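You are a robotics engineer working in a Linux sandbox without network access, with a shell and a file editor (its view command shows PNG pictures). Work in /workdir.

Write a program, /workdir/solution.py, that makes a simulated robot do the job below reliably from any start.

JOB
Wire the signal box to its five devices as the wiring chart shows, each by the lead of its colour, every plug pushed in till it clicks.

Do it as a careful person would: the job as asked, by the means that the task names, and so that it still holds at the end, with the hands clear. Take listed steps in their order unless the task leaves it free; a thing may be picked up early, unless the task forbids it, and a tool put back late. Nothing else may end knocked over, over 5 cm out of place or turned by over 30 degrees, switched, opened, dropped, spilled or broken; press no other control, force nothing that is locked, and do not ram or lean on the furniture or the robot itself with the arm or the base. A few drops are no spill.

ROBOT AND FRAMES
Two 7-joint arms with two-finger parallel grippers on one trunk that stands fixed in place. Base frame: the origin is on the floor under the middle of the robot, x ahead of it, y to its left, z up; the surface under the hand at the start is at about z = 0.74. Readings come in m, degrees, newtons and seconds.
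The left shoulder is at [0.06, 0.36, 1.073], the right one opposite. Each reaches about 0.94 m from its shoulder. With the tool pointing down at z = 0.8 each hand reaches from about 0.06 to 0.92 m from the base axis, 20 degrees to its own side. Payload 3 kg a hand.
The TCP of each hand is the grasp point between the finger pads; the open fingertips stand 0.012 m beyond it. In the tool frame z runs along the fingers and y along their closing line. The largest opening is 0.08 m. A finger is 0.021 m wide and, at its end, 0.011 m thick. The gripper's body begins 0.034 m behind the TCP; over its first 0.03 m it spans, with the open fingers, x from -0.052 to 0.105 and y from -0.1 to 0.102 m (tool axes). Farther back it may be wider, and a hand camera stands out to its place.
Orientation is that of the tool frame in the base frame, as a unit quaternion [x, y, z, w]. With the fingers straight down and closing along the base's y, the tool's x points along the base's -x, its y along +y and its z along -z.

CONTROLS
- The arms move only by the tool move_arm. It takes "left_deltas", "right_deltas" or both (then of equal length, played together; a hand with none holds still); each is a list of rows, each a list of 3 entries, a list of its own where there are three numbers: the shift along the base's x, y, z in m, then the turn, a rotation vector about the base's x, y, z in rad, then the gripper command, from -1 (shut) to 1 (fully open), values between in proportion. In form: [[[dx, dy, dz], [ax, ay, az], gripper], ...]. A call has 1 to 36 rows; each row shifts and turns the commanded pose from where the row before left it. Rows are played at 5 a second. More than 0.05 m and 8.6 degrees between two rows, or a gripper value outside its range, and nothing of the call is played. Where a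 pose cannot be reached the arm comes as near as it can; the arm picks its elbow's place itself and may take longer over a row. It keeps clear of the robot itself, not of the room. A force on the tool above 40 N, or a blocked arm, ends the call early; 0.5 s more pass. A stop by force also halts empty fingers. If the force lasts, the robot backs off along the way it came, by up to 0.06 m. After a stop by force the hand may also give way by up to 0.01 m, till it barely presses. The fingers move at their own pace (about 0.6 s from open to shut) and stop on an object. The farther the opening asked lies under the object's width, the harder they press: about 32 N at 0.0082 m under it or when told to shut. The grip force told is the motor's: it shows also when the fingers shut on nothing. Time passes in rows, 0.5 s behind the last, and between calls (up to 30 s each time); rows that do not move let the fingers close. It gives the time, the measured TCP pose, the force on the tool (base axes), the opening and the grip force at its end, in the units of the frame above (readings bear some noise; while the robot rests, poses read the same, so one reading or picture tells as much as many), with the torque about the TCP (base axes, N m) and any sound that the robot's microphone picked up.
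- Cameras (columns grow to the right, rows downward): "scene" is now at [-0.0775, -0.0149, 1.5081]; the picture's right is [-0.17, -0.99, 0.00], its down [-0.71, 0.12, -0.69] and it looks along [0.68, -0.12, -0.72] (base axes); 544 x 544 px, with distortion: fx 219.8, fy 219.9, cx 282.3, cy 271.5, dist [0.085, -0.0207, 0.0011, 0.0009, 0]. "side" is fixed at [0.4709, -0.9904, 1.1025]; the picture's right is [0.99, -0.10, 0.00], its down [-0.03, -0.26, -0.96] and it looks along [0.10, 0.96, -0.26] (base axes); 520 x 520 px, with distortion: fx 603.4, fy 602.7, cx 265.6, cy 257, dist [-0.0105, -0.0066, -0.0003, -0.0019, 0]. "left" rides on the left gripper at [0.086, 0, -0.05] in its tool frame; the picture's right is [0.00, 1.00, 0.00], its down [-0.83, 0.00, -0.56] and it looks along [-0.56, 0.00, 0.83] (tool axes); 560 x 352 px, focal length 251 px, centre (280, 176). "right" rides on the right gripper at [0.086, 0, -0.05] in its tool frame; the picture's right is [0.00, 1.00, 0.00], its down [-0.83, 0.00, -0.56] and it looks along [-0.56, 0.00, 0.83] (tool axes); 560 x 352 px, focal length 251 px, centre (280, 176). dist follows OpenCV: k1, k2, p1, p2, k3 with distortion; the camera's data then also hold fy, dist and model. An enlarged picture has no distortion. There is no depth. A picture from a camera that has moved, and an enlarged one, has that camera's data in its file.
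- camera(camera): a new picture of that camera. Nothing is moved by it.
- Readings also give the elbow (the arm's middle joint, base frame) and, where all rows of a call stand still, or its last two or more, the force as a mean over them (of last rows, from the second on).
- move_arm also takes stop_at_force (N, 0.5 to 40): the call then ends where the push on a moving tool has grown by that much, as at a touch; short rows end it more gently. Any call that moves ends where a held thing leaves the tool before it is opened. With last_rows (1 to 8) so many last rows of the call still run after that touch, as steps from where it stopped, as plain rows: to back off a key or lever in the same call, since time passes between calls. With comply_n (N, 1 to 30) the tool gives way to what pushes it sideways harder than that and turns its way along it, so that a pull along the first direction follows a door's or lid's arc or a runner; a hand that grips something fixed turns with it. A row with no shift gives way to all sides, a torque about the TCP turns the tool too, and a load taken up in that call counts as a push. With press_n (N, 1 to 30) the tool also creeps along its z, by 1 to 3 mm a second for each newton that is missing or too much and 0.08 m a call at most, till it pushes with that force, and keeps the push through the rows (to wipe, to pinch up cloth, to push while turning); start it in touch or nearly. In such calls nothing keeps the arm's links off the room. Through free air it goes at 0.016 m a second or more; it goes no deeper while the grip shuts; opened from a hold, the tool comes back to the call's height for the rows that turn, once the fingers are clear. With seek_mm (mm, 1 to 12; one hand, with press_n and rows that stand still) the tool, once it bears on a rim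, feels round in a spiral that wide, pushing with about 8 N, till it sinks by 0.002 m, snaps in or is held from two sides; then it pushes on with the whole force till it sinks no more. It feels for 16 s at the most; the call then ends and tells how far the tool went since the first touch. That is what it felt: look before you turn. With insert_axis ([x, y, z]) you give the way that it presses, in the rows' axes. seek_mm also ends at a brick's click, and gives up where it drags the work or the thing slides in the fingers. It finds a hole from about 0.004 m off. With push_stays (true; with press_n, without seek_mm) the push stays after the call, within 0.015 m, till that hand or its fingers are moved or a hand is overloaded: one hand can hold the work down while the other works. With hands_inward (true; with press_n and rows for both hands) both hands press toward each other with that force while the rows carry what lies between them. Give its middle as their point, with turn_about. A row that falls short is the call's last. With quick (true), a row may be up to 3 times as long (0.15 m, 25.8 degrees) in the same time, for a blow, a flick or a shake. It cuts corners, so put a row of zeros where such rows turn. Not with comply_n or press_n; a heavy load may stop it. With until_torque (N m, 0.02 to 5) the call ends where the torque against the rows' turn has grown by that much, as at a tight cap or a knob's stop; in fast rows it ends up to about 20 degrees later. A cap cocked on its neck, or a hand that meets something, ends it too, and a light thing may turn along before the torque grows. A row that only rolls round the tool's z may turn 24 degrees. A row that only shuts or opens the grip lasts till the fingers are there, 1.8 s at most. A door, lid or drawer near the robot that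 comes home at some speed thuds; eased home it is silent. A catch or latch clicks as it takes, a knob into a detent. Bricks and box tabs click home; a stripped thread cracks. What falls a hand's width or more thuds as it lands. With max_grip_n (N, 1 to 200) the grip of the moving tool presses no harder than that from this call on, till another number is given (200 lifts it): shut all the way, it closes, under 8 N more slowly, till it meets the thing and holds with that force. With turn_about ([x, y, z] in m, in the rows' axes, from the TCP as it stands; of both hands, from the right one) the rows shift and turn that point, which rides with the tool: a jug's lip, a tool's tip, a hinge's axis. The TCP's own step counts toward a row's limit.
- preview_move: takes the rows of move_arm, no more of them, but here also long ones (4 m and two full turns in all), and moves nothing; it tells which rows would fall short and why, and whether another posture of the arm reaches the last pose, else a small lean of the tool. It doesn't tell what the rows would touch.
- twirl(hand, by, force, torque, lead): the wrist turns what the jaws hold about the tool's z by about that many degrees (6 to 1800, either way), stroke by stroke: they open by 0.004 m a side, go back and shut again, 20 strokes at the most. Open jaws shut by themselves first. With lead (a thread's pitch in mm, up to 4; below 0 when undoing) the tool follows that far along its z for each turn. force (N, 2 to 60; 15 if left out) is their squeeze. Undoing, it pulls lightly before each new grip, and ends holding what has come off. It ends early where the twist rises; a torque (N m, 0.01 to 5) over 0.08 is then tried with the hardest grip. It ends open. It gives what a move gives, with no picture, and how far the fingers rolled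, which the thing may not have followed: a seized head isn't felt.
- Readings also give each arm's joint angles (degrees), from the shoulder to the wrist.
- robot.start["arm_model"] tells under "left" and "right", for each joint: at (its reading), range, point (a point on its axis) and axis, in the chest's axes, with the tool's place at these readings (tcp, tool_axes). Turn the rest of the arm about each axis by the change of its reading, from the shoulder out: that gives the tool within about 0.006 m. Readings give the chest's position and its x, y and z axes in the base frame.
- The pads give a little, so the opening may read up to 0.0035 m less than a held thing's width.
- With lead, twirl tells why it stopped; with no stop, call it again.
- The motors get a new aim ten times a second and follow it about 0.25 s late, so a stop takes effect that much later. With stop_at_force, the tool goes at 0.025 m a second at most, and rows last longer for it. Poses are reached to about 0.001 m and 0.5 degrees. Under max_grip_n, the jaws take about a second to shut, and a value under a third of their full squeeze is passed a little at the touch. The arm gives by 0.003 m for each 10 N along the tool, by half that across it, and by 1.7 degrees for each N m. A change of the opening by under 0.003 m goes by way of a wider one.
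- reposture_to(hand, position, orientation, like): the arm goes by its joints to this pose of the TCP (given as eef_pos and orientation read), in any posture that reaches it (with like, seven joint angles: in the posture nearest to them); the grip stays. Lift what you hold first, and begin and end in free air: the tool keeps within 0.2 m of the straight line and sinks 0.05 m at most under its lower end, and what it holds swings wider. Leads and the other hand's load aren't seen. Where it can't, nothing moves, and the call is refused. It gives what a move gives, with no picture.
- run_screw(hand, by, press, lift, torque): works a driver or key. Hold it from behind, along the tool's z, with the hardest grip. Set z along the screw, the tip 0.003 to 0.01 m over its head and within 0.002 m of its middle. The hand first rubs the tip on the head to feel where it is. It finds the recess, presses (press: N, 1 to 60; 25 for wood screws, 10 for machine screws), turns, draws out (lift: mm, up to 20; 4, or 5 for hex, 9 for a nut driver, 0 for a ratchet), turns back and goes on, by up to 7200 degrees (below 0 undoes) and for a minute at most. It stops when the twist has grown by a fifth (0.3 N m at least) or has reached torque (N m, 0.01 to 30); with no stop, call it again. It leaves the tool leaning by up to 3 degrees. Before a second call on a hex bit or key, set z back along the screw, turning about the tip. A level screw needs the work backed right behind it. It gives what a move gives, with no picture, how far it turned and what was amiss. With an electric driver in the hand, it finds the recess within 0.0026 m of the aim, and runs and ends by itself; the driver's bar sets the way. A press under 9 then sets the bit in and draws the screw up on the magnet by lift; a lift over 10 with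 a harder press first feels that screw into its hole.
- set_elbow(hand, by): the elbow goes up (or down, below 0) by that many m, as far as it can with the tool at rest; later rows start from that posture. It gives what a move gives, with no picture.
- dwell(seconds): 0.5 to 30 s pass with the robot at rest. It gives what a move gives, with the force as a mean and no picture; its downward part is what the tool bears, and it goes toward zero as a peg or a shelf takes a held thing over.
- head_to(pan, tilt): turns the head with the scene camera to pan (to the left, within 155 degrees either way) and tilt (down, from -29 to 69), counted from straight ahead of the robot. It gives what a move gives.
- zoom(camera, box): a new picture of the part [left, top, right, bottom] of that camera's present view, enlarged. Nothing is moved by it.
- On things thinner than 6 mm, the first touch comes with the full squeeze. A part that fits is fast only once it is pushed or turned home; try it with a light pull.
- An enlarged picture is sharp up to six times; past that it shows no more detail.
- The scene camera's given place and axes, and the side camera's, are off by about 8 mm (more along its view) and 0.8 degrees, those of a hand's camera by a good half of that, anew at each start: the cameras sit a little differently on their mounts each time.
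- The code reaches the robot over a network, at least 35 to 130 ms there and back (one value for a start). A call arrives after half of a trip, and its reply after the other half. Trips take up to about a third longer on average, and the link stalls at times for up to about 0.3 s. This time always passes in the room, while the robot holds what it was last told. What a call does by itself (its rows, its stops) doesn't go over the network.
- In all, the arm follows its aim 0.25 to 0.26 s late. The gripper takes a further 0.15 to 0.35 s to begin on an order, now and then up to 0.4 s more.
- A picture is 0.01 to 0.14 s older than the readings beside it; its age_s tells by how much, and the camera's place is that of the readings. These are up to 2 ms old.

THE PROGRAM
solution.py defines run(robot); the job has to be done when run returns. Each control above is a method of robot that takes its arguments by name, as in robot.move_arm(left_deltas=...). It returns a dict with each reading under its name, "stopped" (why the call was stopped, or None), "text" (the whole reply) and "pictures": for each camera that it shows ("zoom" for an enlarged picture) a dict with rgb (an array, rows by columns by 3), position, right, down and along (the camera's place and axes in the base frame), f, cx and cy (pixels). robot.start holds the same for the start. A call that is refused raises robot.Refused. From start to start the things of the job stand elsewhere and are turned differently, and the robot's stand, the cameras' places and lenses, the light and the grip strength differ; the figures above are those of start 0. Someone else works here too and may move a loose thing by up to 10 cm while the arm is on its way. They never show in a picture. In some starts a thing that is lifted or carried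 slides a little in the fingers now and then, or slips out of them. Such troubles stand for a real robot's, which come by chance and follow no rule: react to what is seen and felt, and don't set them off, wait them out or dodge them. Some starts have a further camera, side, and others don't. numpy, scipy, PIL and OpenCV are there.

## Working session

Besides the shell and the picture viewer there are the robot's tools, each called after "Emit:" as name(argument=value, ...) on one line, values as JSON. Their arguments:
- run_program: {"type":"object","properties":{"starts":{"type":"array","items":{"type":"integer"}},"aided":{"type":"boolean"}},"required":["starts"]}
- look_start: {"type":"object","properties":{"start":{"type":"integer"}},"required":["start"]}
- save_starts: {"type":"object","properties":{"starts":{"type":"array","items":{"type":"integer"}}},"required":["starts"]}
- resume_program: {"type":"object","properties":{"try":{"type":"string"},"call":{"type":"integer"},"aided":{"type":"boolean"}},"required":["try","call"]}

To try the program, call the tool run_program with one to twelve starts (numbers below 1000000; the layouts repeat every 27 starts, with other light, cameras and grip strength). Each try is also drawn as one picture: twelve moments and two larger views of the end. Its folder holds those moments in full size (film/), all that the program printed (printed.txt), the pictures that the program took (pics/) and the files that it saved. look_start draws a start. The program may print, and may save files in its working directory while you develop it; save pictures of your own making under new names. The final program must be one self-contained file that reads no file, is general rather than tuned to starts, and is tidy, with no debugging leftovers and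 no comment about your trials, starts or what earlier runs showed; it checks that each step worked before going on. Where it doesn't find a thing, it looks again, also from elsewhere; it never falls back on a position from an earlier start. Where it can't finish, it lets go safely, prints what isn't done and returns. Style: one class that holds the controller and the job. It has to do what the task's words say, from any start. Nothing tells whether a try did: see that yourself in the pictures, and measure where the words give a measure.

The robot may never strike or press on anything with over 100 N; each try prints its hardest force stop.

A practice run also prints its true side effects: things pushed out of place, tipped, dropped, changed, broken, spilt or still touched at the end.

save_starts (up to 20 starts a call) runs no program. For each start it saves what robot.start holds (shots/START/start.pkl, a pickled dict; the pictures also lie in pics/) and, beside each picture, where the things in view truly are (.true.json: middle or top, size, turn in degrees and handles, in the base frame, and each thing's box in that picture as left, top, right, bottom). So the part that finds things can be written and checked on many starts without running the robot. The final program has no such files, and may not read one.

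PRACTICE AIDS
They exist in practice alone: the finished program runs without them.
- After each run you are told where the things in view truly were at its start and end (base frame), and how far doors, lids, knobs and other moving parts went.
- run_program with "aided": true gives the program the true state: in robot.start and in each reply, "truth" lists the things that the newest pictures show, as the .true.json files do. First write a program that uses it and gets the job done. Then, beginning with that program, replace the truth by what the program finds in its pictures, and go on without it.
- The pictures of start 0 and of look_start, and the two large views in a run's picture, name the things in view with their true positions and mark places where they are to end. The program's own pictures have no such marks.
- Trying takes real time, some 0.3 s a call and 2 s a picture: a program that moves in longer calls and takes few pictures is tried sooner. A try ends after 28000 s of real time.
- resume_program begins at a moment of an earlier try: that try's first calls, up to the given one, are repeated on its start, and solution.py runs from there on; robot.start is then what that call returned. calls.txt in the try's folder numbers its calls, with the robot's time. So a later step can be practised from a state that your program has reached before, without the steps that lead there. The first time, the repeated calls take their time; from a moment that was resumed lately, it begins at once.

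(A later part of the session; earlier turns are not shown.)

Emit:
run_program(starts=[107,86,104,101,94,91,84,87,95,81,82,89])

```text
start 107: the program ran to its end; ended at 1066 s after 538 calls; force stops 1, the hardest at 40 N; side effects: none; picture: runs/025_start107/film.png
truly, at the start (base frame, m): blue lead middle [0.731, -0.106, 0.744]; blue plug middle [0.737, 0.161, 0.748], turned 180.0 degrees; blue plug middle [0.731, -0.372, 0.748], turned -1.0 degrees; green lead middle [0.533, 0.056, 0.744]; green plug middle [0.568, 0.32, 0.748], turned -8.0 degrees; green plug middle [0.492, -0.208, 0.748], turned 171.0 degrees; red lead middle [0.684, 0.054, 0.744]; red plug middle [0.64, 0.317, 0.748], turned -169.0 degrees; red plug middle [0.735, -0.207, 0.748], turned 8.0 degrees; yellow lead middle [0.707, 0.02, 0.745]; yellow plug middle [0.721, 0.286, 0.748], turned 0.0 degrees; yellow plug middle [0.658, -0.241, 0.748], turned 169.0 degrees; white lead middle [0.603, -0.098, 0.744]; white plug middle [0.558, 0.164, 0.749], turned 12.0 degrees; white plug middle [0.64, -0.362, 0.748], turned -171.0 degrees; long foot plate middle [0.568, -0.535, 0.757], turned -90.0 degrees
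truly, at the end (base frame, m): blue lead middle [0.632, 0.115, 0.76]; blue plug middle [0.752, 0.279, 0.78], turned -87.0 degrees; blue plug middle [0.752, -0.026, 0.779], turned -93.0 degrees; green lead middle [0.614, 0.166, 0.758]; green plug middle [0.752, 0.195, 0.78], turned -89.0 degrees; green plug middle [0.752, 0.112, 0.78], turned -92.0 degrees; red lead middle [0.64, -0.083, 0.764]; red plug middle [0.752, -0.072, 0.78], turned -89.0 degrees; red plug middle [0.752, -0.155, 0.78], turned -91.0 degrees; yellow lead middle [0.634, -0.075, 0.759]; yellow plug middle [0.752, 0.066, 0.78], turned -90.0 degrees; yellow plug middle [0.753, -0.24, 0.78], turned -91.0 degrees; white lead middle [0.641, -0.142, 0.76]; white plug middle [0.752, 0.02, 0.779], turned -85.0 degrees; white plug middle [0.752, -0.324, 0.78], turned -93.0 degrees; gold locating pin middle [0.725, 0.495, 0.769], turned -90.0 degrees
seated 10 clock 1066.5 real 1614 face [0.7673 0.0211 0.7397]

start 86: the program ran to its end; ended at 1220 s after 617 calls; force stops 0; side effects: none; picture: runs/025_start86/film.png
truly, at the start (base frame, m): blue lead middle [0.662, -0.092, 0.745]; blue plug middle [0.65, 0.175, 0.748], turned 1.0 degrees; blue plug middle [0.664, -0.359, 0.748], turned -180.0 degrees; green lead middle [0.453, 0.034, 0.744]; green plug middle [0.456, 0.3, 0.748], turned -1.0 degrees; green plug middle [0.445, -0.233, 0.748], turned 179.0 degrees; red lead middle [0.566, 0.028, 0.743]; red plug middle [0.578, 0.294, 0.749], turned 177.0 degrees; red plug middle [0.553, -0.238, 0.749], turned 177.0 degrees; yellow lead middle [0.659, 0.028, 0.743]; yellow plug middle [0.688, 0.293, 0.749], turned -6.0 degrees; yellow plug middle [0.63, -0.237, 0.749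], turned 174.0 degrees; white lead middle [0.527, 0.062, 0.744]; white plug middle [0.533, 0.328, 0.748], turned -2.0 degrees; white plug middle [0.514, -0.204, 0.748], turned 178.0 degrees; setting torch middle [0.52, 0.604, 0.803], turned -90.0 degrees
truly, at the end (base frame, m): blue lead middle [0.589, 0.153, 0.76]; blue plug middle [0.702, 0.33, 0.78], turned -90.0 degrees; blue plug middle [0.702, 0.024, 0.78], turned -91.0 degrees; green lead middle [0.593, 0.139, 0.767]; green plug middle [0.702, 0.245, 0.78], turned -90.0 degrees; green plug middle [0.702, 0.162, 0.78], turned -90.0 degrees; red lead middle [0.572, -0.034, 0.759]; red plug middle [0.702, -0.022, 0.78], turned -92.0 degrees; red plug middle [0.702, -0.106, 0.78], turned -88.0 degrees; yellow lead middle [0.586, -0.037, 0.76]; yellow plug middle [0.702, 0.116, 0.78], turned 90.0 degrees; yellow plug middle [0.703, -0.19, 0.78], turned 90.0 degrees; white lead middle [0.591, -0.107, 0.763]; white plug middle [0.702, 0.07, 0.78], turned -90.0 degrees; white plug middle [0.703, -0.275, 0.78], turned -91.0 degrees; setting torch middle [0.52, 0.604, 0.803], turned -90.0 degrees
seated 10 clock 1219.8 real 1717 face [0.7167 0.0706 0.7396]

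start 104: the program ran to its end; ended at 941 s after 457 calls; force stops 0; side effects: none; picture: runs/025_start104/film.png
truly, at the start (base frame, m): blue lead middle [0.609, -0.115, 0.745]; blue plug middle [0.589, 0.142, 0.748], turned 166.0 degrees; blue plug middle [0.667, -0.37, 0.748], turned -4.0 degrees; green lead middle [0.431, -0.032, 0.744]; green plug middle [0.427, 0.235, 0.748], turned 0.0 degrees; green plug middle [0.43, -0.298, 0.748], turned -180.0 degrees; red lead middle [0.644, -0.129, 0.744]; red plug middle [0.686, 0.132, 0.748], turned -4.0 degrees; red plug middle [0.606, -0.39, 0.748], turned 174.0 degrees; yellow lead middle [0.671, -0.028, 0.743]; yellow plug middle [0.667, 0.229, 0.749], turned -12.0 degrees; yellow plug middle [0.645, -0.273, 0.749], turned -35.0 degrees; white lead middle [0.537, 0.058, 0.744]; white plug middle [0.581, 0.321, 0.748], turned -10.0 degrees; white plug middle [0.489, -0.204, 0.748], turned 170.0 degrees; long foot plate middle [0.518, -0.535, 0.757], turned -90.0 degrees
truly, at the end (base frame, m): blue lead middle [0.602, 0.089, 0.763]; blue plug middle [0.702, 0.279, 0.78], turned 91.0 degrees; blue plug middle [0.702, -0.027, 0.78], turned 94.0 degrees; green lead middle [0.563, 0.165, 0.759]; green plug middle [0.702, 0.195, 0.78], turned -87.0 degrees; green plug middle [0.702, 0.112, 0.78], turned -92.0 degrees; red lead middle [0.574, -0.107, 0.758]; red plug middle [0.702, -0.072, 0.78], turned -89.0 degrees; red plug middle [0.702, -0.155, 0.78], turned -90.0 degrees; yellow lead middle [0.601, -0.054, 0.77]; yellow plug middle [0.702, 0.066, 0.78], turned 86.0 degrees; yellow plug middle [0.702, -0.239, 0.78], turned -91.0 degrees; white lead middle [0.59, -0.153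, 0.764]; white plug middle [0.702, 0.02, 0.779], turned -87.0 degrees; white plug middle [0.702, -0.324, 0.78], turned -93.0 degrees; setting torch middle [0.52, 0.554, 0.803], turned -90.0 degrees
seated 10 clock 940.7 real 1518 face [0.7183 0.0192 0.7397]

start 101: the program ran to its end; ended at 1006 s after 474 calls; force stops 0; side effects: none; picture: runs/025_start101/film.png
truly, at the start (base frame, m): blue lead middle [0.585, -0.067, 0.743]; blue plug middle [0.548, 0.197, 0.749], turned 7.0 degrees; blue plug middle [0.62, -0.331, 0.749], turned 7.0 degrees; green lead middle [0.395, 0.072, 0.744]; green plug middle [0.403, 0.339, 0.748], turned -2.0 degrees; green plug middle [0.381, -0.194, 0.748], turned 178.0 degrees; red lead middle [0.511, 0.093, 0.743]; red plug middle [0.546, 0.357, 0.749], turned 174.0 degrees; red plug middle [0.48, -0.17, 0.749], turned -7.0 degrees; yellow lead middle [0.533, 0.078, 0.745]; yellow plug middle [0.497, 0.338, 0.748], turned 178.0 degrees; yellow plug middle [0.576, -0.183, 0.748], turned 6.0 degrees; white lead middle [0.452, -0.002, 0.744]; white plug middle [0.446, 0.264, 0.748], turned 1.0 degrees; white plug middle [0.452, -0.269, 0.748], turned -179.0 degrees; short top plate middle [0.562, -0.485, 0.757], turned -88.0 degrees
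truly, at the end (base frame, m): blue lead middle [0.544, 0.149, 0.76]; blue plug middle [0.652, 0.33, 0.78], turned -90.0 degrees; blue plug middle [0.652, 0.024, 0.78], turned -89.0 degrees; green lead middle [0.513, 0.214, 0.76]; green plug middle [0.652, 0.245, 0.78], turned -92.0 degrees; green plug middle [0.652, 0.162, 0.78], turned -91.0 degrees; red lead middle [0.536, -0.102, 0.757]; red plug middle [0.652, -0.022, 0.78], turned 89.0 degrees; red plug middle [0.652, -0.106, 0.78], turned 92.0 degrees; yellow lead middle [0.544, -0.01, 0.761]; yellow plug middle [0.652, 0.116, 0.78], turned 91.0 degrees; yellow plug middle [0.652, -0.19, 0.779], turned -112.0 degrees; white lead middle [0.541, -0.105, 0.759]; white plug middle [0.652, 0.07, 0.78], turned -88.0 degrees; white plug middle [0.652, -0.275, 0.78], turned -93.0 degrees; setting torch middle [0.47, 0.604, 0.803], turned -90.0 degrees
seated 10 clock 1005.9 real 1539 face [0.6679 0.0713 0.7396]

start 94: the program ran to its end; ended at 1509 s after 749 calls; force stops 2, the hardest at 43 N; side effects: none; picture: runs/025_start94/film.png
truly, at the start (base frame, m): blue lead middle [0.68, -0.152, 0.744]; blue plug middle [0.636, 0.105, 0.749], turned 21.0 degrees; blue plug middle [0.677, -0.418, 0.748], turned -178.0 degrees; green lead middle [0.473, 0.007, 0.744]; green plug middle [0.474, 0.274, 0.748], turned -1.0 degrees; green plug middle [0.465, -0.259, 0.748], turned 179.0 degrees; red lead middle [0.621, -0.005, 0.745]; red plug middle [0.574, 0.257, 0.748], turned -169.0 degrees; red plug middle [0.7, -0.255, 0.749], turned 26.0 degrees; yellow lead middle [0.664, -0.077, 0.743]; yellow plug middle [0.677, 0.189, 0.749], turned -1.0 degrees; yellow plug middle [0.655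, -0.344, 0.749], turned 179.0 degrees; white lead middle [0.529, -0.088, 0.744]; white plug middle [0.507, 0.177, 0.748], turned 4.0 degrees; white plug middle [0.546, -0.354, 0.748], turned -176.0 degrees; setting torch middle [0.52, 0.504, 0.803], turned -90.0 degrees
truly, at the end (base frame, m): blue lead middle [0.585, 0.071, 0.757]; blue plug middle [0.702, 0.23, 0.78], turned -87.0 degrees; blue plug middle [0.702, -0.076, 0.78], turned -92.0 degrees; green lead middle [0.563, 0.11, 0.759]; green plug middle [0.702, 0.146, 0.78], turned -89.0 degrees; green plug middle [0.702, 0.062, 0.78], turned -91.0 degrees; red lead middle [0.605, 0.102, 0.766]; red plug middle [0.588, 0.331, 0.714], turned 72.0 degrees; red plug middle [0.701, -0.12, 0.78], turned -92.0 degrees; yellow lead middle [0.593, -0.123, 0.754]; yellow plug middle [0.702, 0.016, 0.78], turned -88.0 degrees; yellow plug middle [0.702, -0.29, 0.779], turned -94.0 degrees; white lead middle [0.591, -0.202, 0.76]; white plug middle [0.702, -0.03, 0.78], turned -89.0 degrees; white plug middle [0.703, -0.375, 0.78], turned -92.0 degrees; setting torch middle [0.52, 0.504, 0.803], turned -90.0 degrees
Stopped: too many attempts failed
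Not confirmed: the green plug in its signal box may not be pushed fully home.
Not confirmed: the green plug in its device may not be pushed fully home.
Not confirmed: the yellow plug in its signal box may not be pushed fully home.
Not confirmed: the yellow plug in its device may not be pushed fully home.
Not confirmed: the white plug in its signal box may not be pushed fully home.
Not confirmed: the white plug in its device may not be pushed fully home.
Not confirmed: the blue plug in its signal box may not be pushed fully home.
Not confirmed: the blue plug in its device may not be pushed fully home.
Not confirmed: the red plug in its signal box may not be pushed fully home.
Not done: the red lead is not plugged into its device.
seated 9 clock 1508.9 real 2319 face [ 0.7176 -0.0287  0.7398]

start 91: the program ran to its end; ended at 1057 s after 495 calls; force stops 0; side effects: none; picture: runs/025_start91/film.png
truly, at the start (base frame, m): blue lead middle [0.629, -0.095, 0.745]; blue plug middle [0.613, 0.17, 0.748], turned -3.0 degrees; blue plug middle [0.631, -0.361, 0.748], turned 175.0 degrees; green lead middle [0.496, -0.055, 0.744]; green plug middle [0.516, 0.21, 0.748], turned -10.0 degrees; green plug middle [0.486, -0.321, 0.748], turned 178.0 degrees; red lead middle [0.619, 0.004, 0.744]; red plug middle [0.641, 0.267, 0.748], turned -178.0 degrees; red plug middle [0.606, -0.258, 0.748], turned 5.0 degrees; yellow lead middle [0.691, -0.074, 0.743]; yellow plug middle [0.674, 0.192, 0.749], turned 4.0 degrees; yellow plug middle [0.709, -0.34, 0.749], turned -176.0 degrees; white lead middle [0.52, 0.044, 0.744]; white plug middle [0.485, 0.308, 0.748], turned 6.0 degrees; white plug middle [0.549, -0.221, 0.748], turned -173.0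 degrees; setting torch middle [0.57, 0.554, 0.803], turned -90.0 degrees
truly, at the end (base frame, m): blue lead middle [0.635, 0.118, 0.761]; blue plug middle [0.752, 0.28, 0.78], turned -91.0 degrees; blue plug middle [0.752, -0.026, 0.78], turned -91.0 degrees; green lead middle [0.637, 0.101, 0.765]; green plug middle [0.752, 0.195, 0.78], turned 91.0 degrees; green plug middle [0.752, 0.112, 0.78], turned 90.0 degrees; red lead middle [0.652, -0.04, 0.763]; red plug middle [0.752, -0.072, 0.78], turned 90.0 degrees; red plug middle [0.753, -0.155, 0.78], turned 91.0 degrees; yellow lead middle [0.634, -0.08, 0.756]; yellow plug middle [0.752, 0.066, 0.78], turned -90.0 degrees; yellow plug middle [0.753, -0.24, 0.78], turned -90.0 degrees; white lead middle [0.655, -0.124, 0.771]; white plug middle [0.752, 0.02, 0.78], turned -87.0 degrees; white plug middle [0.752, -0.324, 0.78], turned -93.0 degrees; setting torch middle [0.57, 0.554, 0.803], turned -90.0 degrees
seated 10 clock 1056.5 real 1548 face [0.7684 0.0195 0.7399]

start 84: the program ran to its end; ended at 724 s after 327 calls; force stops 0; side effects: none; picture: runs/025_start84/film.png
truly, at the start (base frame, m): blue lead middle [0.634, 0.063, 0.743]; blue plug middle [0.672, 0.324, 0.749], turned 176.0 degrees; blue plug middle [0.596, -0.198, 0.749], turned -5.0 degrees; green lead middle [0.464, 0.107, 0.744]; green plug middle [0.491, 0.372, 0.748], turned -6.0 degrees; green plug middle [0.432, -0.158, 0.748], turned 174.0 degrees; red lead middle [0.548, 0.069, 0.746]; red plug middle [0.548, 0.336, 0.748], turned 0.0 degrees; red plug middle [0.513, -0.194, 0.748], turned 166.0 degrees; yellow lead middle [0.639, -0.016, 0.745]; yellow plug middle [0.624, 0.246, 0.748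], turned 173.0 degrees; yellow plug middle [0.66, -0.279, 0.748], turned 3.0 degrees; white lead middle [0.531, -0.054, 0.744]; white plug middle [0.504, 0.21, 0.748], turned 7.0 degrees; white plug middle [0.564, -0.317, 0.748], turned -165.0 degrees; setting torch middle [0.52, 0.604, 0.803], turned -90.0 degrees
truly, at the end (base frame, m): blue lead middle [0.583, 0.173, 0.758]; blue plug middle [0.702, 0.33, 0.78], turned -92.0 degrees; blue plug middle [0.702, 0.024, 0.78], turned -90.0 degrees; green lead middle [0.564, 0.216, 0.759]; green plug middle [0.702, 0.245, 0.78], turned -89.0 degrees; green plug middle [0.702, 0.162, 0.78], turned -92.0 degrees; red lead middle [0.564, -0.047, 0.76]; red plug middle [0.702, -0.022, 0.781], turned -93.0 degrees; red plug middle [0.702, -0.105, 0.78], turned -92.0 degrees; yellow lead middle [0.582, -0.034, 0.758]; yellow plug middle [0.702, 0.116, 0.78], turned -92.0 degrees; yellow plug middle [0.702, -0.19, 0.78], turned -90.0 degrees; white lead middle [0.591, -0.105, 0.763]; white plug middle [0.702, 0.07, 0.78], turned -89.0 degrees; white plug middle [0.702, -0.275, 0.78], turned -90.0 degrees; setting torch middle [0.52, 0.604, 0.803], turned -90.0 degrees
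seated 10 clock 723.5 real 1150 face [0.7176 0.0703 0.7398]

start 87: the program ran to its end; ended at 761 s after 370 calls; force stops 0; side effects: none; picture: runs/025_start87/film.png
truly, at the start (base frame, m): blue lead middle [0.638, -0.006, 0.743]; blue plug middle [0.634, 0.261, 0.749], turned -179.0 degrees; blue plug middle [0.642, -0.272, 0.749], turned 1.0 degrees; green lead middle [0.497, -0.039, 0.744]; green plug middle [0.506, 0.228, 0.748], turned -2.0 degrees; green plug middle [0.483, -0.305, 0.748], turned 178.0 degrees; red lead middle [0.555, 0.048, 0.744]; red plug middle [0.537, 0.313, 0.748], turned -178.0 degrees; red plug middle [0.585, -0.216, 0.748], turned 7.0 degrees; yellow lead middle [0.743, 0.034, 0.743]; yellow plug middle [0.743, 0.3, 0.749], turned 0.0 degrees; yellow plug middle [0.742, -0.233, 0.749], turned 180.0 degrees; white lead middle [0.595, -0.103, 0.745]; white plug middle [0.622, 0.159, 0.748], turned -177.0 degrees; white plug middle [0.558, -0.365, 0.748], turned -1.0 degrees; long foot plate middle [0.568, -0.535, 0.757], turned -90.0 degrees
truly, at the end (base frame, m): blue lead middle [0.632, 0.125, 0.757]; blue plug middle [0.752, 0.28, 0.78], turned -89.0 degrees; blue plug middle [0.752, -0.026, 0.78], turned -92.0 degrees; green lead middle [0.614, 0.167, 0.759]; green plug middle [0.752, 0.195, 0.78], turned -88.0 degrees; green plug middle [0.752, 0.112, 0.78], turned -92.0 degrees; red lead middle [0.618, -0.099, 0.759]; red plug middle [0.752, -0.072, 0.78], turned 92.0 degrees; red plug middle [0.753, -0.155, 0.78], turned 91.0 degrees; yellow lead middle [0.632, -0.083, 0.757]; yellow plug middle [0.752, 0.066, 0.78], turned -89.0 degrees; yellow plug middle [0.753, -0.24, 0.78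], turned -90.0 degrees; white lead middle [0.643, -0.153, 0.763]; white plug middle [0.752, 0.02, 0.78], turned 90.0 degrees; white plug middle [0.753, -0.325, 0.78], turned 92.0 degrees; setting torch middle [0.57, 0.554, 0.803], turned -90.0 degrees
seated 10 clock 760.9 real 1133 face [0.7672 0.0213 0.7396]

start 95: the program ran to its end; ended at 851 s after 420 calls; force stops 0; side effects: none; picture: runs/025_start95/film.png
truly, at the start (base frame, m): blue lead middle [0.635, -0.189, 0.747]; blue plug middle [0.622, 0.077, 0.748], turned -175.0 degrees; blue plug middle [0.681, -0.45, 0.748], turned 15.0 degrees; green lead middle [0.454, -0.161, 0.744]; green plug middle [0.45, 0.106, 0.748], turned 0.0 degrees; green plug middle [0.451, -0.427, 0.748], turned -180.0 degrees; red lead middle [0.683, -0.223, 0.75]; red plug middle [0.689, 0.04, 0.748], turned -171.0 degrees; red plug middle [0.618, -0.478, 0.748], turned -23.0 degrees; yellow lead middle [0.629, -0.049, 0.744]; yellow plug middle [0.568, 0.21, 0.748], turned 12.0 degrees; yellow plug middle [0.686, -0.308, 0.748], turned -173.0 degrees; white lead middle [0.508, -0.121, 0.744]; white plug middle [0.511, 0.146, 0.748], turned -1.0 degrees; white plug middle [0.499, -0.387, 0.748], turned 179.0 degrees
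truly, at the end (base frame, m): blue lead middle [0.584, 0.025, 0.758]; blue plug middle [0.702, 0.18, 0.78], turned 90.0 degrees; blue plug middle [0.703, -0.126, 0.78], turned 90.0 degrees; green lead middle [0.564, 0.066, 0.758]; green plug middle [0.702, 0.095, 0.78], turned -89.0 degrees; green plug middle [0.702, 0.012, 0.779], turned -93.0 degrees; red lead middle [0.567, -0.209, 0.761]; red plug middle [0.703, -0.172, 0.78], turned 90.0 degrees; red plug middle [0.702, -0.255, 0.779], turned 91.0 degrees; yellow lead middle [0.583, -0.18, 0.756]; yellow plug middle [0.702, -0.034, 0.78], turned -88.0 degrees; yellow plug middle [0.702, -0.34, 0.779], turned -95.0 degrees; white lead middle [0.591, -0.253, 0.76]; white plug middle [0.702, -0.08, 0.78], turned -90.0 degrees; white plug middle [0.703, -0.425, 0.78], turned -91.0 degrees; setting torch middle [0.52, 0.454, 0.803], turned -90.0 degrees
seated 10 clock 851.2 real 1317 face [ 0.7183 -0.0787  0.7399]

start 81: the program ran to its end; ended at 1347 s after 652 calls; force stops 1, the hardest at 40 N; side effects: none; picture: runs/025_start81/film.png
truly, at the start (base frame, m): blue lead middle [0.686, -0.178, 0.744]; blue plug middle [0.697, 0.086, 0.748], turned 4.0 degrees; blue plug middle [0.648, -0.442, 0.748], turned 172.0 degrees; green lead middle [0.497, -0.066, 0.744]; green plug middle [0.489, 0.2, 0.748], turned 1.0 degrees; green plug middle [0.5, -0.333, 0.748], turned -179.0 degrees; red lead middle [0.622, -0.061, 0.743]; red plug middle [0.629, 0.205, 0.749], turned 179.0 degrees; red plug middle [0.616, -0.328, 0.749], turned 179.0 degrees; yellow lead middle [0.731, -0.093, 0.743]; yellow plug middle [0.732, 0.174, 0.749], turned -177.0 degrees; yellow plug middle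 [0.727, -0.36, 0.749], turned -1.0 degrees; white lead middle [0.573, -0.069, 0.744]; white plug middle [0.568, 0.197, 0.748], turned 0.0 degrees; white plug middle [0.572, -0.336, 0.748], turned -180.0 degrees; long foot plate middle [0.568, -0.585, 0.757], turned -90.0 degrees
truly, at the end (base frame, m): blue lead middle [0.633, 0.074, 0.757]; blue plug middle [0.752, 0.23, 0.78], turned -89.0 degrees; blue plug middle [0.752, -0.076, 0.78], turned -91.0 degrees; green lead middle [0.614, 0.115, 0.759]; green plug middle [0.752, 0.145, 0.78], turned -90.0 degrees; green plug middle [0.752, 0.062, 0.78], turned -91.0 degrees; red lead middle [0.614, -0.15, 0.759]; red plug middle [0.752, -0.122, 0.78], turned 90.0 degrees; red plug middle [0.752, -0.205, 0.779], turned 94.0 degrees; yellow lead middle [0.633, -0.133, 0.757]; yellow plug middle [0.752, 0.016, 0.78], turned -90.0 degrees; yellow plug middle [0.752, -0.29, 0.78], turned -88.0 degrees; white lead middle [0.648, -0.22, 0.761]; white plug middle [0.752, -0.031, 0.78], turned -87.0 degrees; white plug middle [0.752, -0.374, 0.78], turned -95.0 degrees; setting torch middle [0.57, 0.504, 0.803], turned -90.0 degrees
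seated 10 clock 1347.0 real 1853 face [ 0.7681 -0.031   0.74  ]

start 82: the program ran to its end; ended at 825 s after 401 calls; force stops 0; side effects: none; picture: runs/025_start82/film.png
truly, at the start (base frame, m): blue lead middle [0.691, -0.057, 0.744]; blue plug middle [0.717, 0.207, 0.748], turned -2.0 degrees; blue plug middle [0.665, -0.321, 0.748], turned 177.0 degrees; green lead middle [0.504, -0.054, 0.744]; green plug middle [0.493, 0.212, 0.748], turned 2.0 degrees; green plug middle [0.509, -0.321, 0.748], turned -178.0 degrees; red lead middle [0.596, 0.104, 0.743]; red plug middle [0.577, 0.369, 0.749], turned -176.0 degrees; red plug middle [0.615, -0.162, 0.749], turned -176.0 degrees; yellow lead middle [0.702, 0.049, 0.743]; yellow plug middle [0.666, 0.311, 0.749], turned 6.0 degrees; yellow plug middle [0.73, -0.214, 0.749], turned 1.0 degrees; white lead middle [0.583, -0.033, 0.744]; white plug middle [0.544, 0.231, 0.748], turned 8.0 degrees; white plug middle [0.617, -0.297, 0.748], turned -172.0 degrees; setting torch middle [0.57, 0.604, 0.803], turned -90.0 degrees
truly, at the end (base frame, m): blue lead middle [0.632, 0.18, 0.757]; blue plug middle [0.752, 0.33, 0.78], turned -88.0 degrees; blue plug middle [0.752, 0.024, 0.78], turned -90.0 degrees; green lead middle [0.614, 0.216, 0.76]; green plug middle [0.752, 0.245, 0.78], turned -91.0 degrees; green plug middle [0.752, 0.162, 0.78], turned -89.0 degrees; red lead middle [0.614, -0.075, 0.759]; red plug middle [0.752, -0.021, 0.78], turned 89.0 degrees; red plug middle [0.752, -0.105, 0.78], turned 92.0 degrees; yellow lead middle [0.633, -0.028, 0.757]; yellow plug middle [0.752, 0.116, 0.78], turned -89.0 degrees; yellow plug middle [0.752, -0.189, 0.78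], turned -91.0 degrees; white lead middle [0.641, -0.104, 0.76]; white plug middle [0.752, 0.07, 0.78], turned -91.0 degrees; white plug middle [0.752, -0.275, 0.78], turned -93.0 degrees; setting torch middle [0.57, 0.604, 0.803], turned -90.0 degrees
seated 10 clock 825.2 real 1302 face [0.7669 0.0707 0.7395]

start 89: the program ran to its end; ended at 878 s after 430 calls; force stops 0; side effects: none; picture: runs/025_start89/film.png
truly, at the start (base frame, m): blue lead middle [0.625, -0.239, 0.744]; blue plug middle [0.632, 0.027, 0.748], turned 178.0 degrees; blue plug middle [0.625, -0.505, 0.748], turned -1.0 degrees; green lead middle [0.415, -0.055, 0.744]; green plug middle [0.411, 0.212, 0.748], turned 0.0 degrees; green plug middle [0.413, -0.321, 0.748], turned -180.0 degrees; red lead middle [0.531, -0.143, 0.743]; red plug middle [0.517, 0.124, 0.749], turned -177.0 degrees; red plug middle [0.545, -0.409, 0.749], turned -177.0 degrees; yellow lead middle [0.612, -0.136, 0.743]; yellow plug middle [0.621, 0.13, 0.749], turned -3.0 degrees; yellow plug middle [0.604, -0.402, 0.749], turned 178.0 degrees; white lead middle [0.459, -0.211, 0.744]; white plug middle [0.437, 0.054, 0.748], turned 4.0 degrees; white plug middle [0.475, -0.478, 0.748], turned -176.0 degrees; long foot plate middle [0.468, -0.635, 0.757], turned -90.0 degrees
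truly, at the end (base frame, m): blue lead middle [0.533, 0.024, 0.757]; blue plug middle [0.652, 0.18, 0.78], turned -90.0 degrees; blue plug middle [0.653, -0.126, 0.78], turned -91.0 degrees; green lead middle [0.514, 0.067, 0.759]; green plug middle [0.652, 0.095, 0.78], turned -88.0 degrees; green plug middle [0.652, 0.012, 0.78], turned -93.0 degrees; red lead middle [0.515, -0.229, 0.757]; red plug middle [0.652, -0.171, 0.78], turned -89.0 degrees; red plug middle [0.652, -0.255, 0.78], turned -92.0 degrees; yellow lead middle [0.532, -0.182, 0.758]; yellow plug middle [0.652, -0.034, 0.78], turned -89.0 degrees; yellow plug middle [0.652, -0.339, 0.78], turned -92.0 degrees; white lead middle [0.54, -0.254, 0.765]; white plug middle [0.653, -0.08, 0.78], turned -90.0 degrees; white plug middle [0.653, -0.424, 0.78], turned -93.0 degrees; setting torch middle [0.47, 0.454, 0.803], turned -90.0 degrees
seated 10 clock 877.6 real 1318 face [ 0.6671 -0.0812  0.7397]
```

```bash
cd /workdir && ls && wc -l src/*.py && cat an.sh lg.sh b.sh
```

```text
__pycache__
an.sh
b.sh
ba0.py
bak
chk.py
devlib.py
e1.py
e2.py
e3.py
lg.sh
mk.py
mont.py
off.py
pics
pv.py
rect0.py
res.py
runs
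shots
solution.py
src
start0
t1.py
t10.py
t11.py
t12.py
t13.py
t14.py
t15.py
t16.py
t2.py
t3.py
t4.py
t5.py
t6.py
t7.py
t8.py
t9.py
tmp
v.py
x1.py
x2.py
x3.py
x4.py
x5.py
x6.py
x7.py
  119 src/a_head.py
  144 src/b_motion.py
   68 src/c_camera.py
  235 src/d_fixture.py
   64 src/dev.py
  172 src/e_table.py
   97 src/f_survey.py
  202 src/g_plan.py
  160 src/h_act.py
  128 src/i_job.py
 1389 total
for r in "$@"; do echo "== $r: $(grep -c survey runs/$r/log.txt) surveys, $(grep -c 'sweep (\|drag (' runs/$r/log.txt) shifts, $(grep -c reposture runs/$r/log.txt) repostures"; sh lg.sh $r 400 | awk '/survey/{s=$3} /STOP|HEARD|MISSING|not ok|no reach|lay_down|Error|press_again|press_anew|stir|push_home \(False|pick_up.*False|close_look.*False|is_fast \(False|carry \(False/{print s,$0}' | sed -e 's/  */ /g' | cut -c1-165; done
# compact log view
sed -e 's/np.float64//g; s/; the commanded.*//; s/\.0\([],]\)/\1/g; s/, /,/g' runs/$1/log.txt | grep -v "is_fast (True\|carry (True\|touch_down (True" | cut -c1-${2:-170}
python3 mk.py src/[a-z]_*.py src/dev.py ${1:-e1.py} && python3 -m py_compile solution.py
```

```bash
cd /workdir && cat src/a_head.py src/b_motion.py src/i_job.py
```

```text
"""Wire the signal box to its five devices as the wiring chart shows.

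Lengths are in metres. A pose is [x, y, z, yaw, roll, pitch] of a TCP in the
bench frame: origin on the table under the box's middle port, x into the socket
face, y to the left, z up. Angles are in degrees; at zero the fingers point
down and close along y, and pitch leans them forward.
"""
import contextlib
import functools
import itertools
import math
from collections import Counter, namedtuple

import cv2
import numpy as np
from scipy import ndimage, optimize
from scipy.spatial.transform import Rotation

SIDE = {"left": 1, "right": -1}
TABLE_Z = 0.74

# Robot
TOOL_DOWN = np.diag([-1.0, 1.0, -1.0])
FULL_OPENING = 0.08
LENS_PLACE = np.array([0.086, 0.0, -0.05])
LENS_AXES = np.array([[0.0, 1.0, 0.0], [-0.8276, 0.0, -0.5613], [-0.5613, 0.0, 0.8276]]).T
LENS_F, PICTURE_W, PICTURE_H = 251.1, 560, 352
ABOVE_FINGERS = [75, 0, 485, 258]
WRIST_STOP = 119.0
# Elbow in and upper arm leaning forward: from here the shoulder's joints do not wind up
POSTURE = [85.0, 25.0, -90.0, 120.0, 20.0, 75.0, 0.0]
# Boxes in the tool frame as (x, y, z) ranges; a finger's y counts from its pad
FINGER_BOXES = (((-0.0105, 0.0105), (0.0, 0.014), (-0.02, 0.012)), ((-0.0105, 0.0105), (0.0, 0.026), (-0.034, -0.02)))
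HAND_BOXES = (
    ((-0.019, 0.019), (-0.105, 0.105), (-0.045, -0.034)),
    ((-0.03, 0.03), (-0.105, 0.105), (-0.092, -0.045)),
    ((-0.052, -0.03), (-0.016, 0.016), (-0.085, -0.045)),
    ((0.073, 0.092), (-0.012, 0.012), (-0.062, -0.049)),
    ((0.02, 0.111), (-0.012, 0.012), (-0.08, -0.071)),
)

# Fixture
SOCKET_Z = 0.04
SOCKET_RADIUS = 0.0047
BOX_WIDTH, BOX_HEIGHT = 0.24, 0.086
DEVICE_WIDTH, DEVICE_HEIGHT = 0.062, 0.076
LABEL_Z = (0.058, 0.072)
WORD_SIZE = (160, 16)
DEVICE_TOP, TOP_SET_BACK = 0.145, 0.008

# Plug: (rear end, front end, rear radius, front radius) of each part, along the axis from the middle of its body
PLUG_PARTS = {
    "cable": (-0.033, -0.0235, 0.0026, 0.0026),
    "boot": (-0.0235, -0.012, 0.0032, 0.0054),
    "body": (-0.012, 0.012, 0.009, 0.009),
    "collar": (0.012, 0.021, 0.0086, 0.0086),
    "pin": (0.021, 0.0335, 0.0044, 0.0044),
}
PLUG_Z = 0.0085
PIN_TIP, COLLAR_FACE = PLUG_PARTS["pin"][1], PLUG_PARTS["collar"][1]
CABLE_HEIGHT, PLUG_HEIGHT = 0.005, 0.018

# Handling
GRASP_PITCH, NOSE_UP = 25.0, 2.5
GRASP_STATION, TIP_GAP = -0.0035, 0.0007
PINCH_OPENING, RELEASE_OPENING = 0.018, 0.028
HELD_WIDTH = (0.0125, 0.0175)
CARRY_Z, CARRY_X, CLEAR_Z = 0.072, -0.125, 0.17
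# A latch lets go at about 10 N, so nothing may pull that hard
TOUCH_FORCE, PUSH_FORCE, PULL_FORCE, DRAG_FORCE = 4.0, 20.0, 3.0, 7.0
MOST_STEPS = 60
# Shifts (forward, outward) of the places from which the table is looked at
LOOKOUTS = ((0.0, 0.0), (-0.07, 0.08), (0.04, -0.08), (-0.12, -0.02))

# Map of the table
CELL = 0.001
MAP_X, MAP_Y = np.arange(-0.42, 0.02, CELL), np.arange(-0.64, 0.5, CELL)

# Hues as (log red/green, log blue/green), counted from the hue of the table's wood
LEAD_HUES = {
    "red": (0.83, 0.18),
    "yellow": (0.04, -0.88),
    "green": (-0.87, -0.22),
    "blue": (-0.58, 0.77),
    "white": (-0.14, 0.23),
}
BOX_HUE = (-0.73, 0.36)


Grasp = namedtuple("Grasp", "cost skew opening tips")
Shift = namedtuple("Shift", "cost pose opening stroke")


class CannotFinish(Exception):
    """Something that the job needs cannot be found or done."""


class SignalBoxWiring:
    """Controller and job: find the sockets, read the chart, plug in every lead."""

    def __init__(self, robot):
        self.robot = robot
        self.reading = robot.start
        self.origin = np.array([0.0, 0.0, TABLE_Z])
        self.axes = np.eye(3)
        self.grip = {hand: 1.0 for hand in SIDE}
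        self.mount = {hand: np.zeros(6) for hand in SIDE}
        self.wood = {}
        self.ports = []
        self.devices = []
        self.wiring = {}
        self.seated = set()
        self.doubtful = set()
        self.table = {}
        self.views = []
        self.free = []
        self.setbacks = []
        self.attempts = Counter()

    # ------------------------------------------------------------------ motion

    @staticmethod
    def attitude(pose):
        """The tool's axes at a pose, as columns."""
        turn = Rotation.from_euler("ZXY", [pose[3], pose[4], -pose[5]], degrees=True)
        return turn.as_matrix() @ TOOL_DOWN

    def pose(self, hand):
        place = (np.array(self.reading[hand + "_eef_pos"]) - self.origin) @ self.axes
        tool = self.axes.T @ Rotation.from_quat(self.reading[hand + "_orientation"]).as_matrix()
        yaw, roll, pitch = Rotation.from_matrix(tool @ TOOL_DOWN).as_euler("ZXY", degrees=True)
        return np.array([*place, self.wrist_yaw(yaw), roll, -pitch])

    @staticmethod
    def wrist_yaw(yaw):
        """The same heading, counted so that turning to it does not cross the wrist's stop."""
        return (yaw + 135.0) % 360.0 - 135.0

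    def force(self, hand):
        return np.array(self.reading[hand + "_wrist_force"]) @ self.axes

    def opening(self, hand):
        return self.reading[hand + "_gripper_width"]

    def rows(self, hand, path, step, turn):
        """Rows that lead a hand from where it is through the poses of a path."""
        rows, here = [], self.pose(hand)
        for goal in path:
            change = np.asarray(goal, float) - here
            count = math.ceil(max(np.linalg.norm(change[:3]) / step, np.linalg.norm(change[3:]) / turn, 1))
            for _ in range(count):
                there = here + change / count
                spin = Rotation.from_matrix(self.attitude(there) @ self.attitude(here).T).as_rotvec()
                rows.append([(self.axes @ change[:3] / count).tolist(), (self.axes @ spin).tolist(), self.grip[hand]])
                here = there
        return rows

    def still(self, hand, count):
        return [[[0.0, 0.0, 0.0], [0.0, 0.0, 0.0], self.grip[hand]]] * count

    def row_sets(self, paths, step, turn, rest=0):
        sets = {hand: self.rows(hand, path, step, turn) for hand, path in paths.items()}
        length = max(map(len, sets.values())) + rest
        return {hand + "_deltas": rows + self.still(hand, length - len(rows)) for hand, rows in sets.items()}

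    def move(self, paths, step=0.04, turn=7.5, rest=0, **options):
        """Play the hands' paths together. True if nothing stopped them and they arrived."""
        sets = self.row_sets(paths, step, turn, rest)
        for first in range(0, max(map(len, sets.values())), 36):
            self.reading = self.robot.move_arm(**{key: rows[first:first + 36] for key, rows in sets.items()}, **options)
            if self.reading["stopped"]:
                return False
        misses = [self.pose(hand) - path[-1] for hand, path in paths.items()]
        return all(np.linalg.norm(miss[:3]) < 0.006 and np.linalg.norm(miss[3:]) < 3.0 for miss in misses)

    def reaches(self, hand, path):
        """Whether a hand could follow a path from where it is, the other one getting out of its way."""
        paths = {other: path if other == hand else [self.parking(other)] for other in SIDE}
        try:
            answer = self.robot.preview_move(**self.row_sets(paths, 0.15, 30.0))
        except self.robot.Refused:
            return False
        return "fall short" not in answer["text"]

    def set_opening(self, hand, width):
        self.grip[hand] = 2.0 * width / FULL_OPENING - 1.0

    def play(self, hand, rows, **options):
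        self.reading = self.robot.move_arm(**{hand + "_deltas": rows}, **options)

    def jaws(self, hand, width):
        self.set_opening(hand, width)
        self.play(hand, self.still(hand, 1))

    def parking(self, hand):
        """A pose out of the other arm's way."""
        x, y, _ = ([0.46, 0.46 * SIDE[hand], TABLE_Z] - self.origin) @ self.axes
        return np.array([x, y, 0.33, 0, 0, 0])

    def travel(self, goals):
        """Bring hands to poses in free air; a hand without a goal gets out of the way. True if they arrived."""
        goals = {hand: goals[hand] if hand in goals else self.parking(hand) for hand in SIDE}
        for attempt in range(3):
            away = {hand: [goal] for hand, goal in goals.items() if not self.is_at(hand, goal)}
            if not away:
                return True
            if attempt == 2:
                for hand in away:
                    self.reposture(hand, goals[hand])
            else:
                self.move(away, rest=2)
        return all(self.is_at(hand, goal) for hand, goal in goals.items())

    def look_from(self, goals):
        """Bring both hands to poses high over the table, their arms in the working posture."""
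        self.travel(goals)
        for hand, goal in goals.items():
            swing, lean = self.reading[hand + "_joint angles"][:2]
            if lean < 5 or not 20 < swing < 130:
                self.reposture(hand, goal)

    def is_at(self, hand, goal):
        miss = self.pose(hand) - goal
        return np.linalg.norm(miss[:3]) < 0.003 and np.linalg.norm(miss[3:]) < 2.0

    def reposture(self, hand, goal):
        """Go to a pose by the joints, in the working posture; where that is refused, the arm stays."""
        try:
            self.reading = self.robot.reposture_to(
                hand=hand, position=(self.origin + self.axes @ goal[:3]).tolist(),
                orientation=Rotation.from_matrix(self.axes @ self.attitude(goal)).as_quat().tolist(), like=POSTURE)
        except self.robot.Refused:
            pass

    @staticmethod
    def changed(pose, **values):
        """A copy of a pose with some of its numbers replaced."""
        names = ("x", "y", "z", "yaw", "roll", "pitch")
        return np.array([values.get(name, number) for name, number in zip(names, pose)], float)

    def feel(self, hand, *path, step=0.004):
        """Go slowly through some poses, but no farther than to a touch. True if the hand touched something."""
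        self.move({hand: path}, step=step, stop_at_force=TOUCH_FORCE)
        return bool(self.reading["stopped"])

    def draw(self, hand, *path):
        """Go through some poses unless something holds the hand back, which puts the seated plugs in doubt."""
        self.move({hand: path}, step=0.02, stop_at_force=DRAG_FORCE)
        if self.reading["stopped"]:
            self.doubtful |= self.seated
        return not self.reading["stopped"]

    def nudge(self, hand, shift):
        """Shift a hand's aim a little and let the force settle."""
        self.play(hand, [[(self.axes @ shift).tolist(), [0.0, 0.0, 0.0], self.grip[hand]]] + self.still(hand, 2))

    def withdraw(self, hand):
        """Lift a hand straight up and then away from the sockets."""
        here = self.pose(hand)
        self.draw(hand, self.changed(here, z=max(here[2], 0.09)))
        self.move({hand: [self.changed(here, z=max(here[2], 0.11)),
                          self.changed(here, x=min(here[0], CARRY_X), z=max(here[2], CLEAR_Z))]})

    # --------------------------------------------------------------------- job

    def errands(self):
        """Each free plug with its socket, in the order in which to try them: (colour, plug, socket's y)."""
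        errands = []
        for colour in self.wiring:
            plugs, sockets = [plug for name, plug in self.free if name == colour], self.open_sockets(colour)
            unseen = len(sockets) - len(plugs)
            if plugs and unseen:
                sockets = [min(sockets, key=lambda y: abs(y - plugs[0][1]))]
            for plug, y in zip(plugs, sockets):
                order = (self.attempts[y] // 4, unseen, len(plugs), -np.mean(plugs, axis=0)[0], abs(plug[1] - y))
                errands.append((order, colour, plug, y))
        return [errand[1:] for errand in sorted(errands, key=lambda errand: errand[0])]

    def try_shift(self, colour, plug):
        """Shift a plug to a better place. True if a way was found and tried."""
        for shift in itertools.islice(filter(self.is_free, self.shifts(colour, plug)), 8):
            path = [self.changed(shift.pose, z=CLEAR_Z), shift.pose, shift.pose + [*shift.stroke, 0, 0, 0]]
            for hand in self.hands_for(shift.pose):
                if self.reaches(hand, path):
                    self.setbacks.append(shift.pose)
                    (self.drag if shift.opening else self.sweep)(hand, shift.pose, shift.stroke)
                    self.withdraw(hand)
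                    return True
        return False

    def try_plug_in(self, colour, plug, y):
        """Plug in with a hand that reaches both plug and socket. True if a way was found and tried."""
        for grasp in self.grasps(colour, plug, self.attempts[y])[:4]:
            start = self.grasp_pose(plug, grasp.skew)
            goal = self.socket_pose(y, self.hold(start, plug), -0.016)
            for hand in self.hands_for(start, goal):
                if self.can_carry(hand, start, goal):
                    self.plug_in(hand, colour, plug, grasp, y)
                    return True
        return False

    def try_hand_over(self, colour, plug, y):
        """Lay a plug down halfway to its socket, half turned toward it. True if a way was found and tried."""
        for grasp in self.grasps(colour, plug, self.attempts[y])[:4]:
            start = self.grasp_pose(plug, grasp.skew)
            spot = self.clear_spot((plug[1] + y) / 2, start[3] / 2)
            for hand in self.hands_for(start, spot):
                if self.can_carry(hand, start, spot):
                    if self.pick_up(hand, colour, plug, grasp) is not None:
                        self.lay_down(hand, spot)
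                    self.withdraw(hand)
                    return True
        return False

    def next_step(self):
        """Do the most useful thing that the last survey allows. False if there is none."""
        if not self.seated and len(self.setbacks) < 15:
            # Seated plugs would bar the way to those that lie close under the sockets
            for colour, plug in sorted(self.free, key=lambda item: -item[1][0]):
                if plug[0] > -0.08 and not self.grasps(colour, plug) and self.try_shift(colour, plug):
                    return True
        for colour, plug, y in self.errands():
            tried = self.try_plug_in(colour, plug, y) or self.try_hand_over(colour, plug, y) or self.try_shift(colour, plug)
            self.attempts[y] += 1
            if tried:
                return True
        return False

    def stir(self):
        """Move a lead whose plug cannot be seen or reached by its cable. False if there is none to move."""
        ends = ((colour, self.loose_end(colour)) for colour in self.wiring if self.open_sockets(colour))
        return any(end is not None and self.try_shift(colour, end) for colour, end in ends)

    def all_seated(self):
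        return not any(map(self.open_sockets, self.wiring))

    def confirm(self):
        """Push home the seated plugs that are in doubt. True if none is left so."""
        for colour, sockets in self.wiring.items():
            for y in self.doubtful.intersection(sockets):
                self.press_again(colour, y)
        return not self.doubtful

    def wire(self):
        self.find_box()
        self.map_sockets()
        self.read_chart()
        idle = confirmations = 0
        for _ in range(MOST_STEPS):
            self.survey(LOOKOUTS[idle])
            if self.all_seated():
                confirmations += 1
                if self.confirm() or (confirmations >= 3 and self.all_seated()):
                    return
            elif self.next_step():
                idle = 0
            elif idle + 1 < len(LOOKOUTS):
                idle += 1
            elif self.stir():
                idle = 0
            else:
                raise CannotFinish("no way was found to the remaining plugs")
        raise CannotFinish("too many attempts failed")

    def stand_down(self):
        """Lay down what a hand still holds and lift both hands clear."""
        for hand in SIDE:
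            with contextlib.suppress(self.robot.Refused):
                if self.grip[hand] == -1.0 and self.table:
                    self.lay_down(hand, self.clear_spot(self.pose(hand)[1], 0.0))
                if self.pose(hand)[2] < CLEAR_Z - 0.01:
                    self.withdraw(hand)

    def report(self):
        """Print what is not done."""
        if not self.wiring:
            print("Not done: no lead is plugged in.")
        for colour, sockets in self.wiring.items():
            for y, place in zip(sockets, ("signal box", "device")):
                if y not in self.seated:
                    print(f"Not done: the {colour} lead is not plugged into its {place}.")
                elif y in self.doubtful:
                    print(f"Not confirmed: the {colour} plug in its {place} may not be pushed fully home.")

    def run(self):
        try:
            self.wire()
        except (CannotFinish, self.robot.Refused) as reason:
            print(f"Stopped: {reason}")
            self.stand_down()
        self.report()
```

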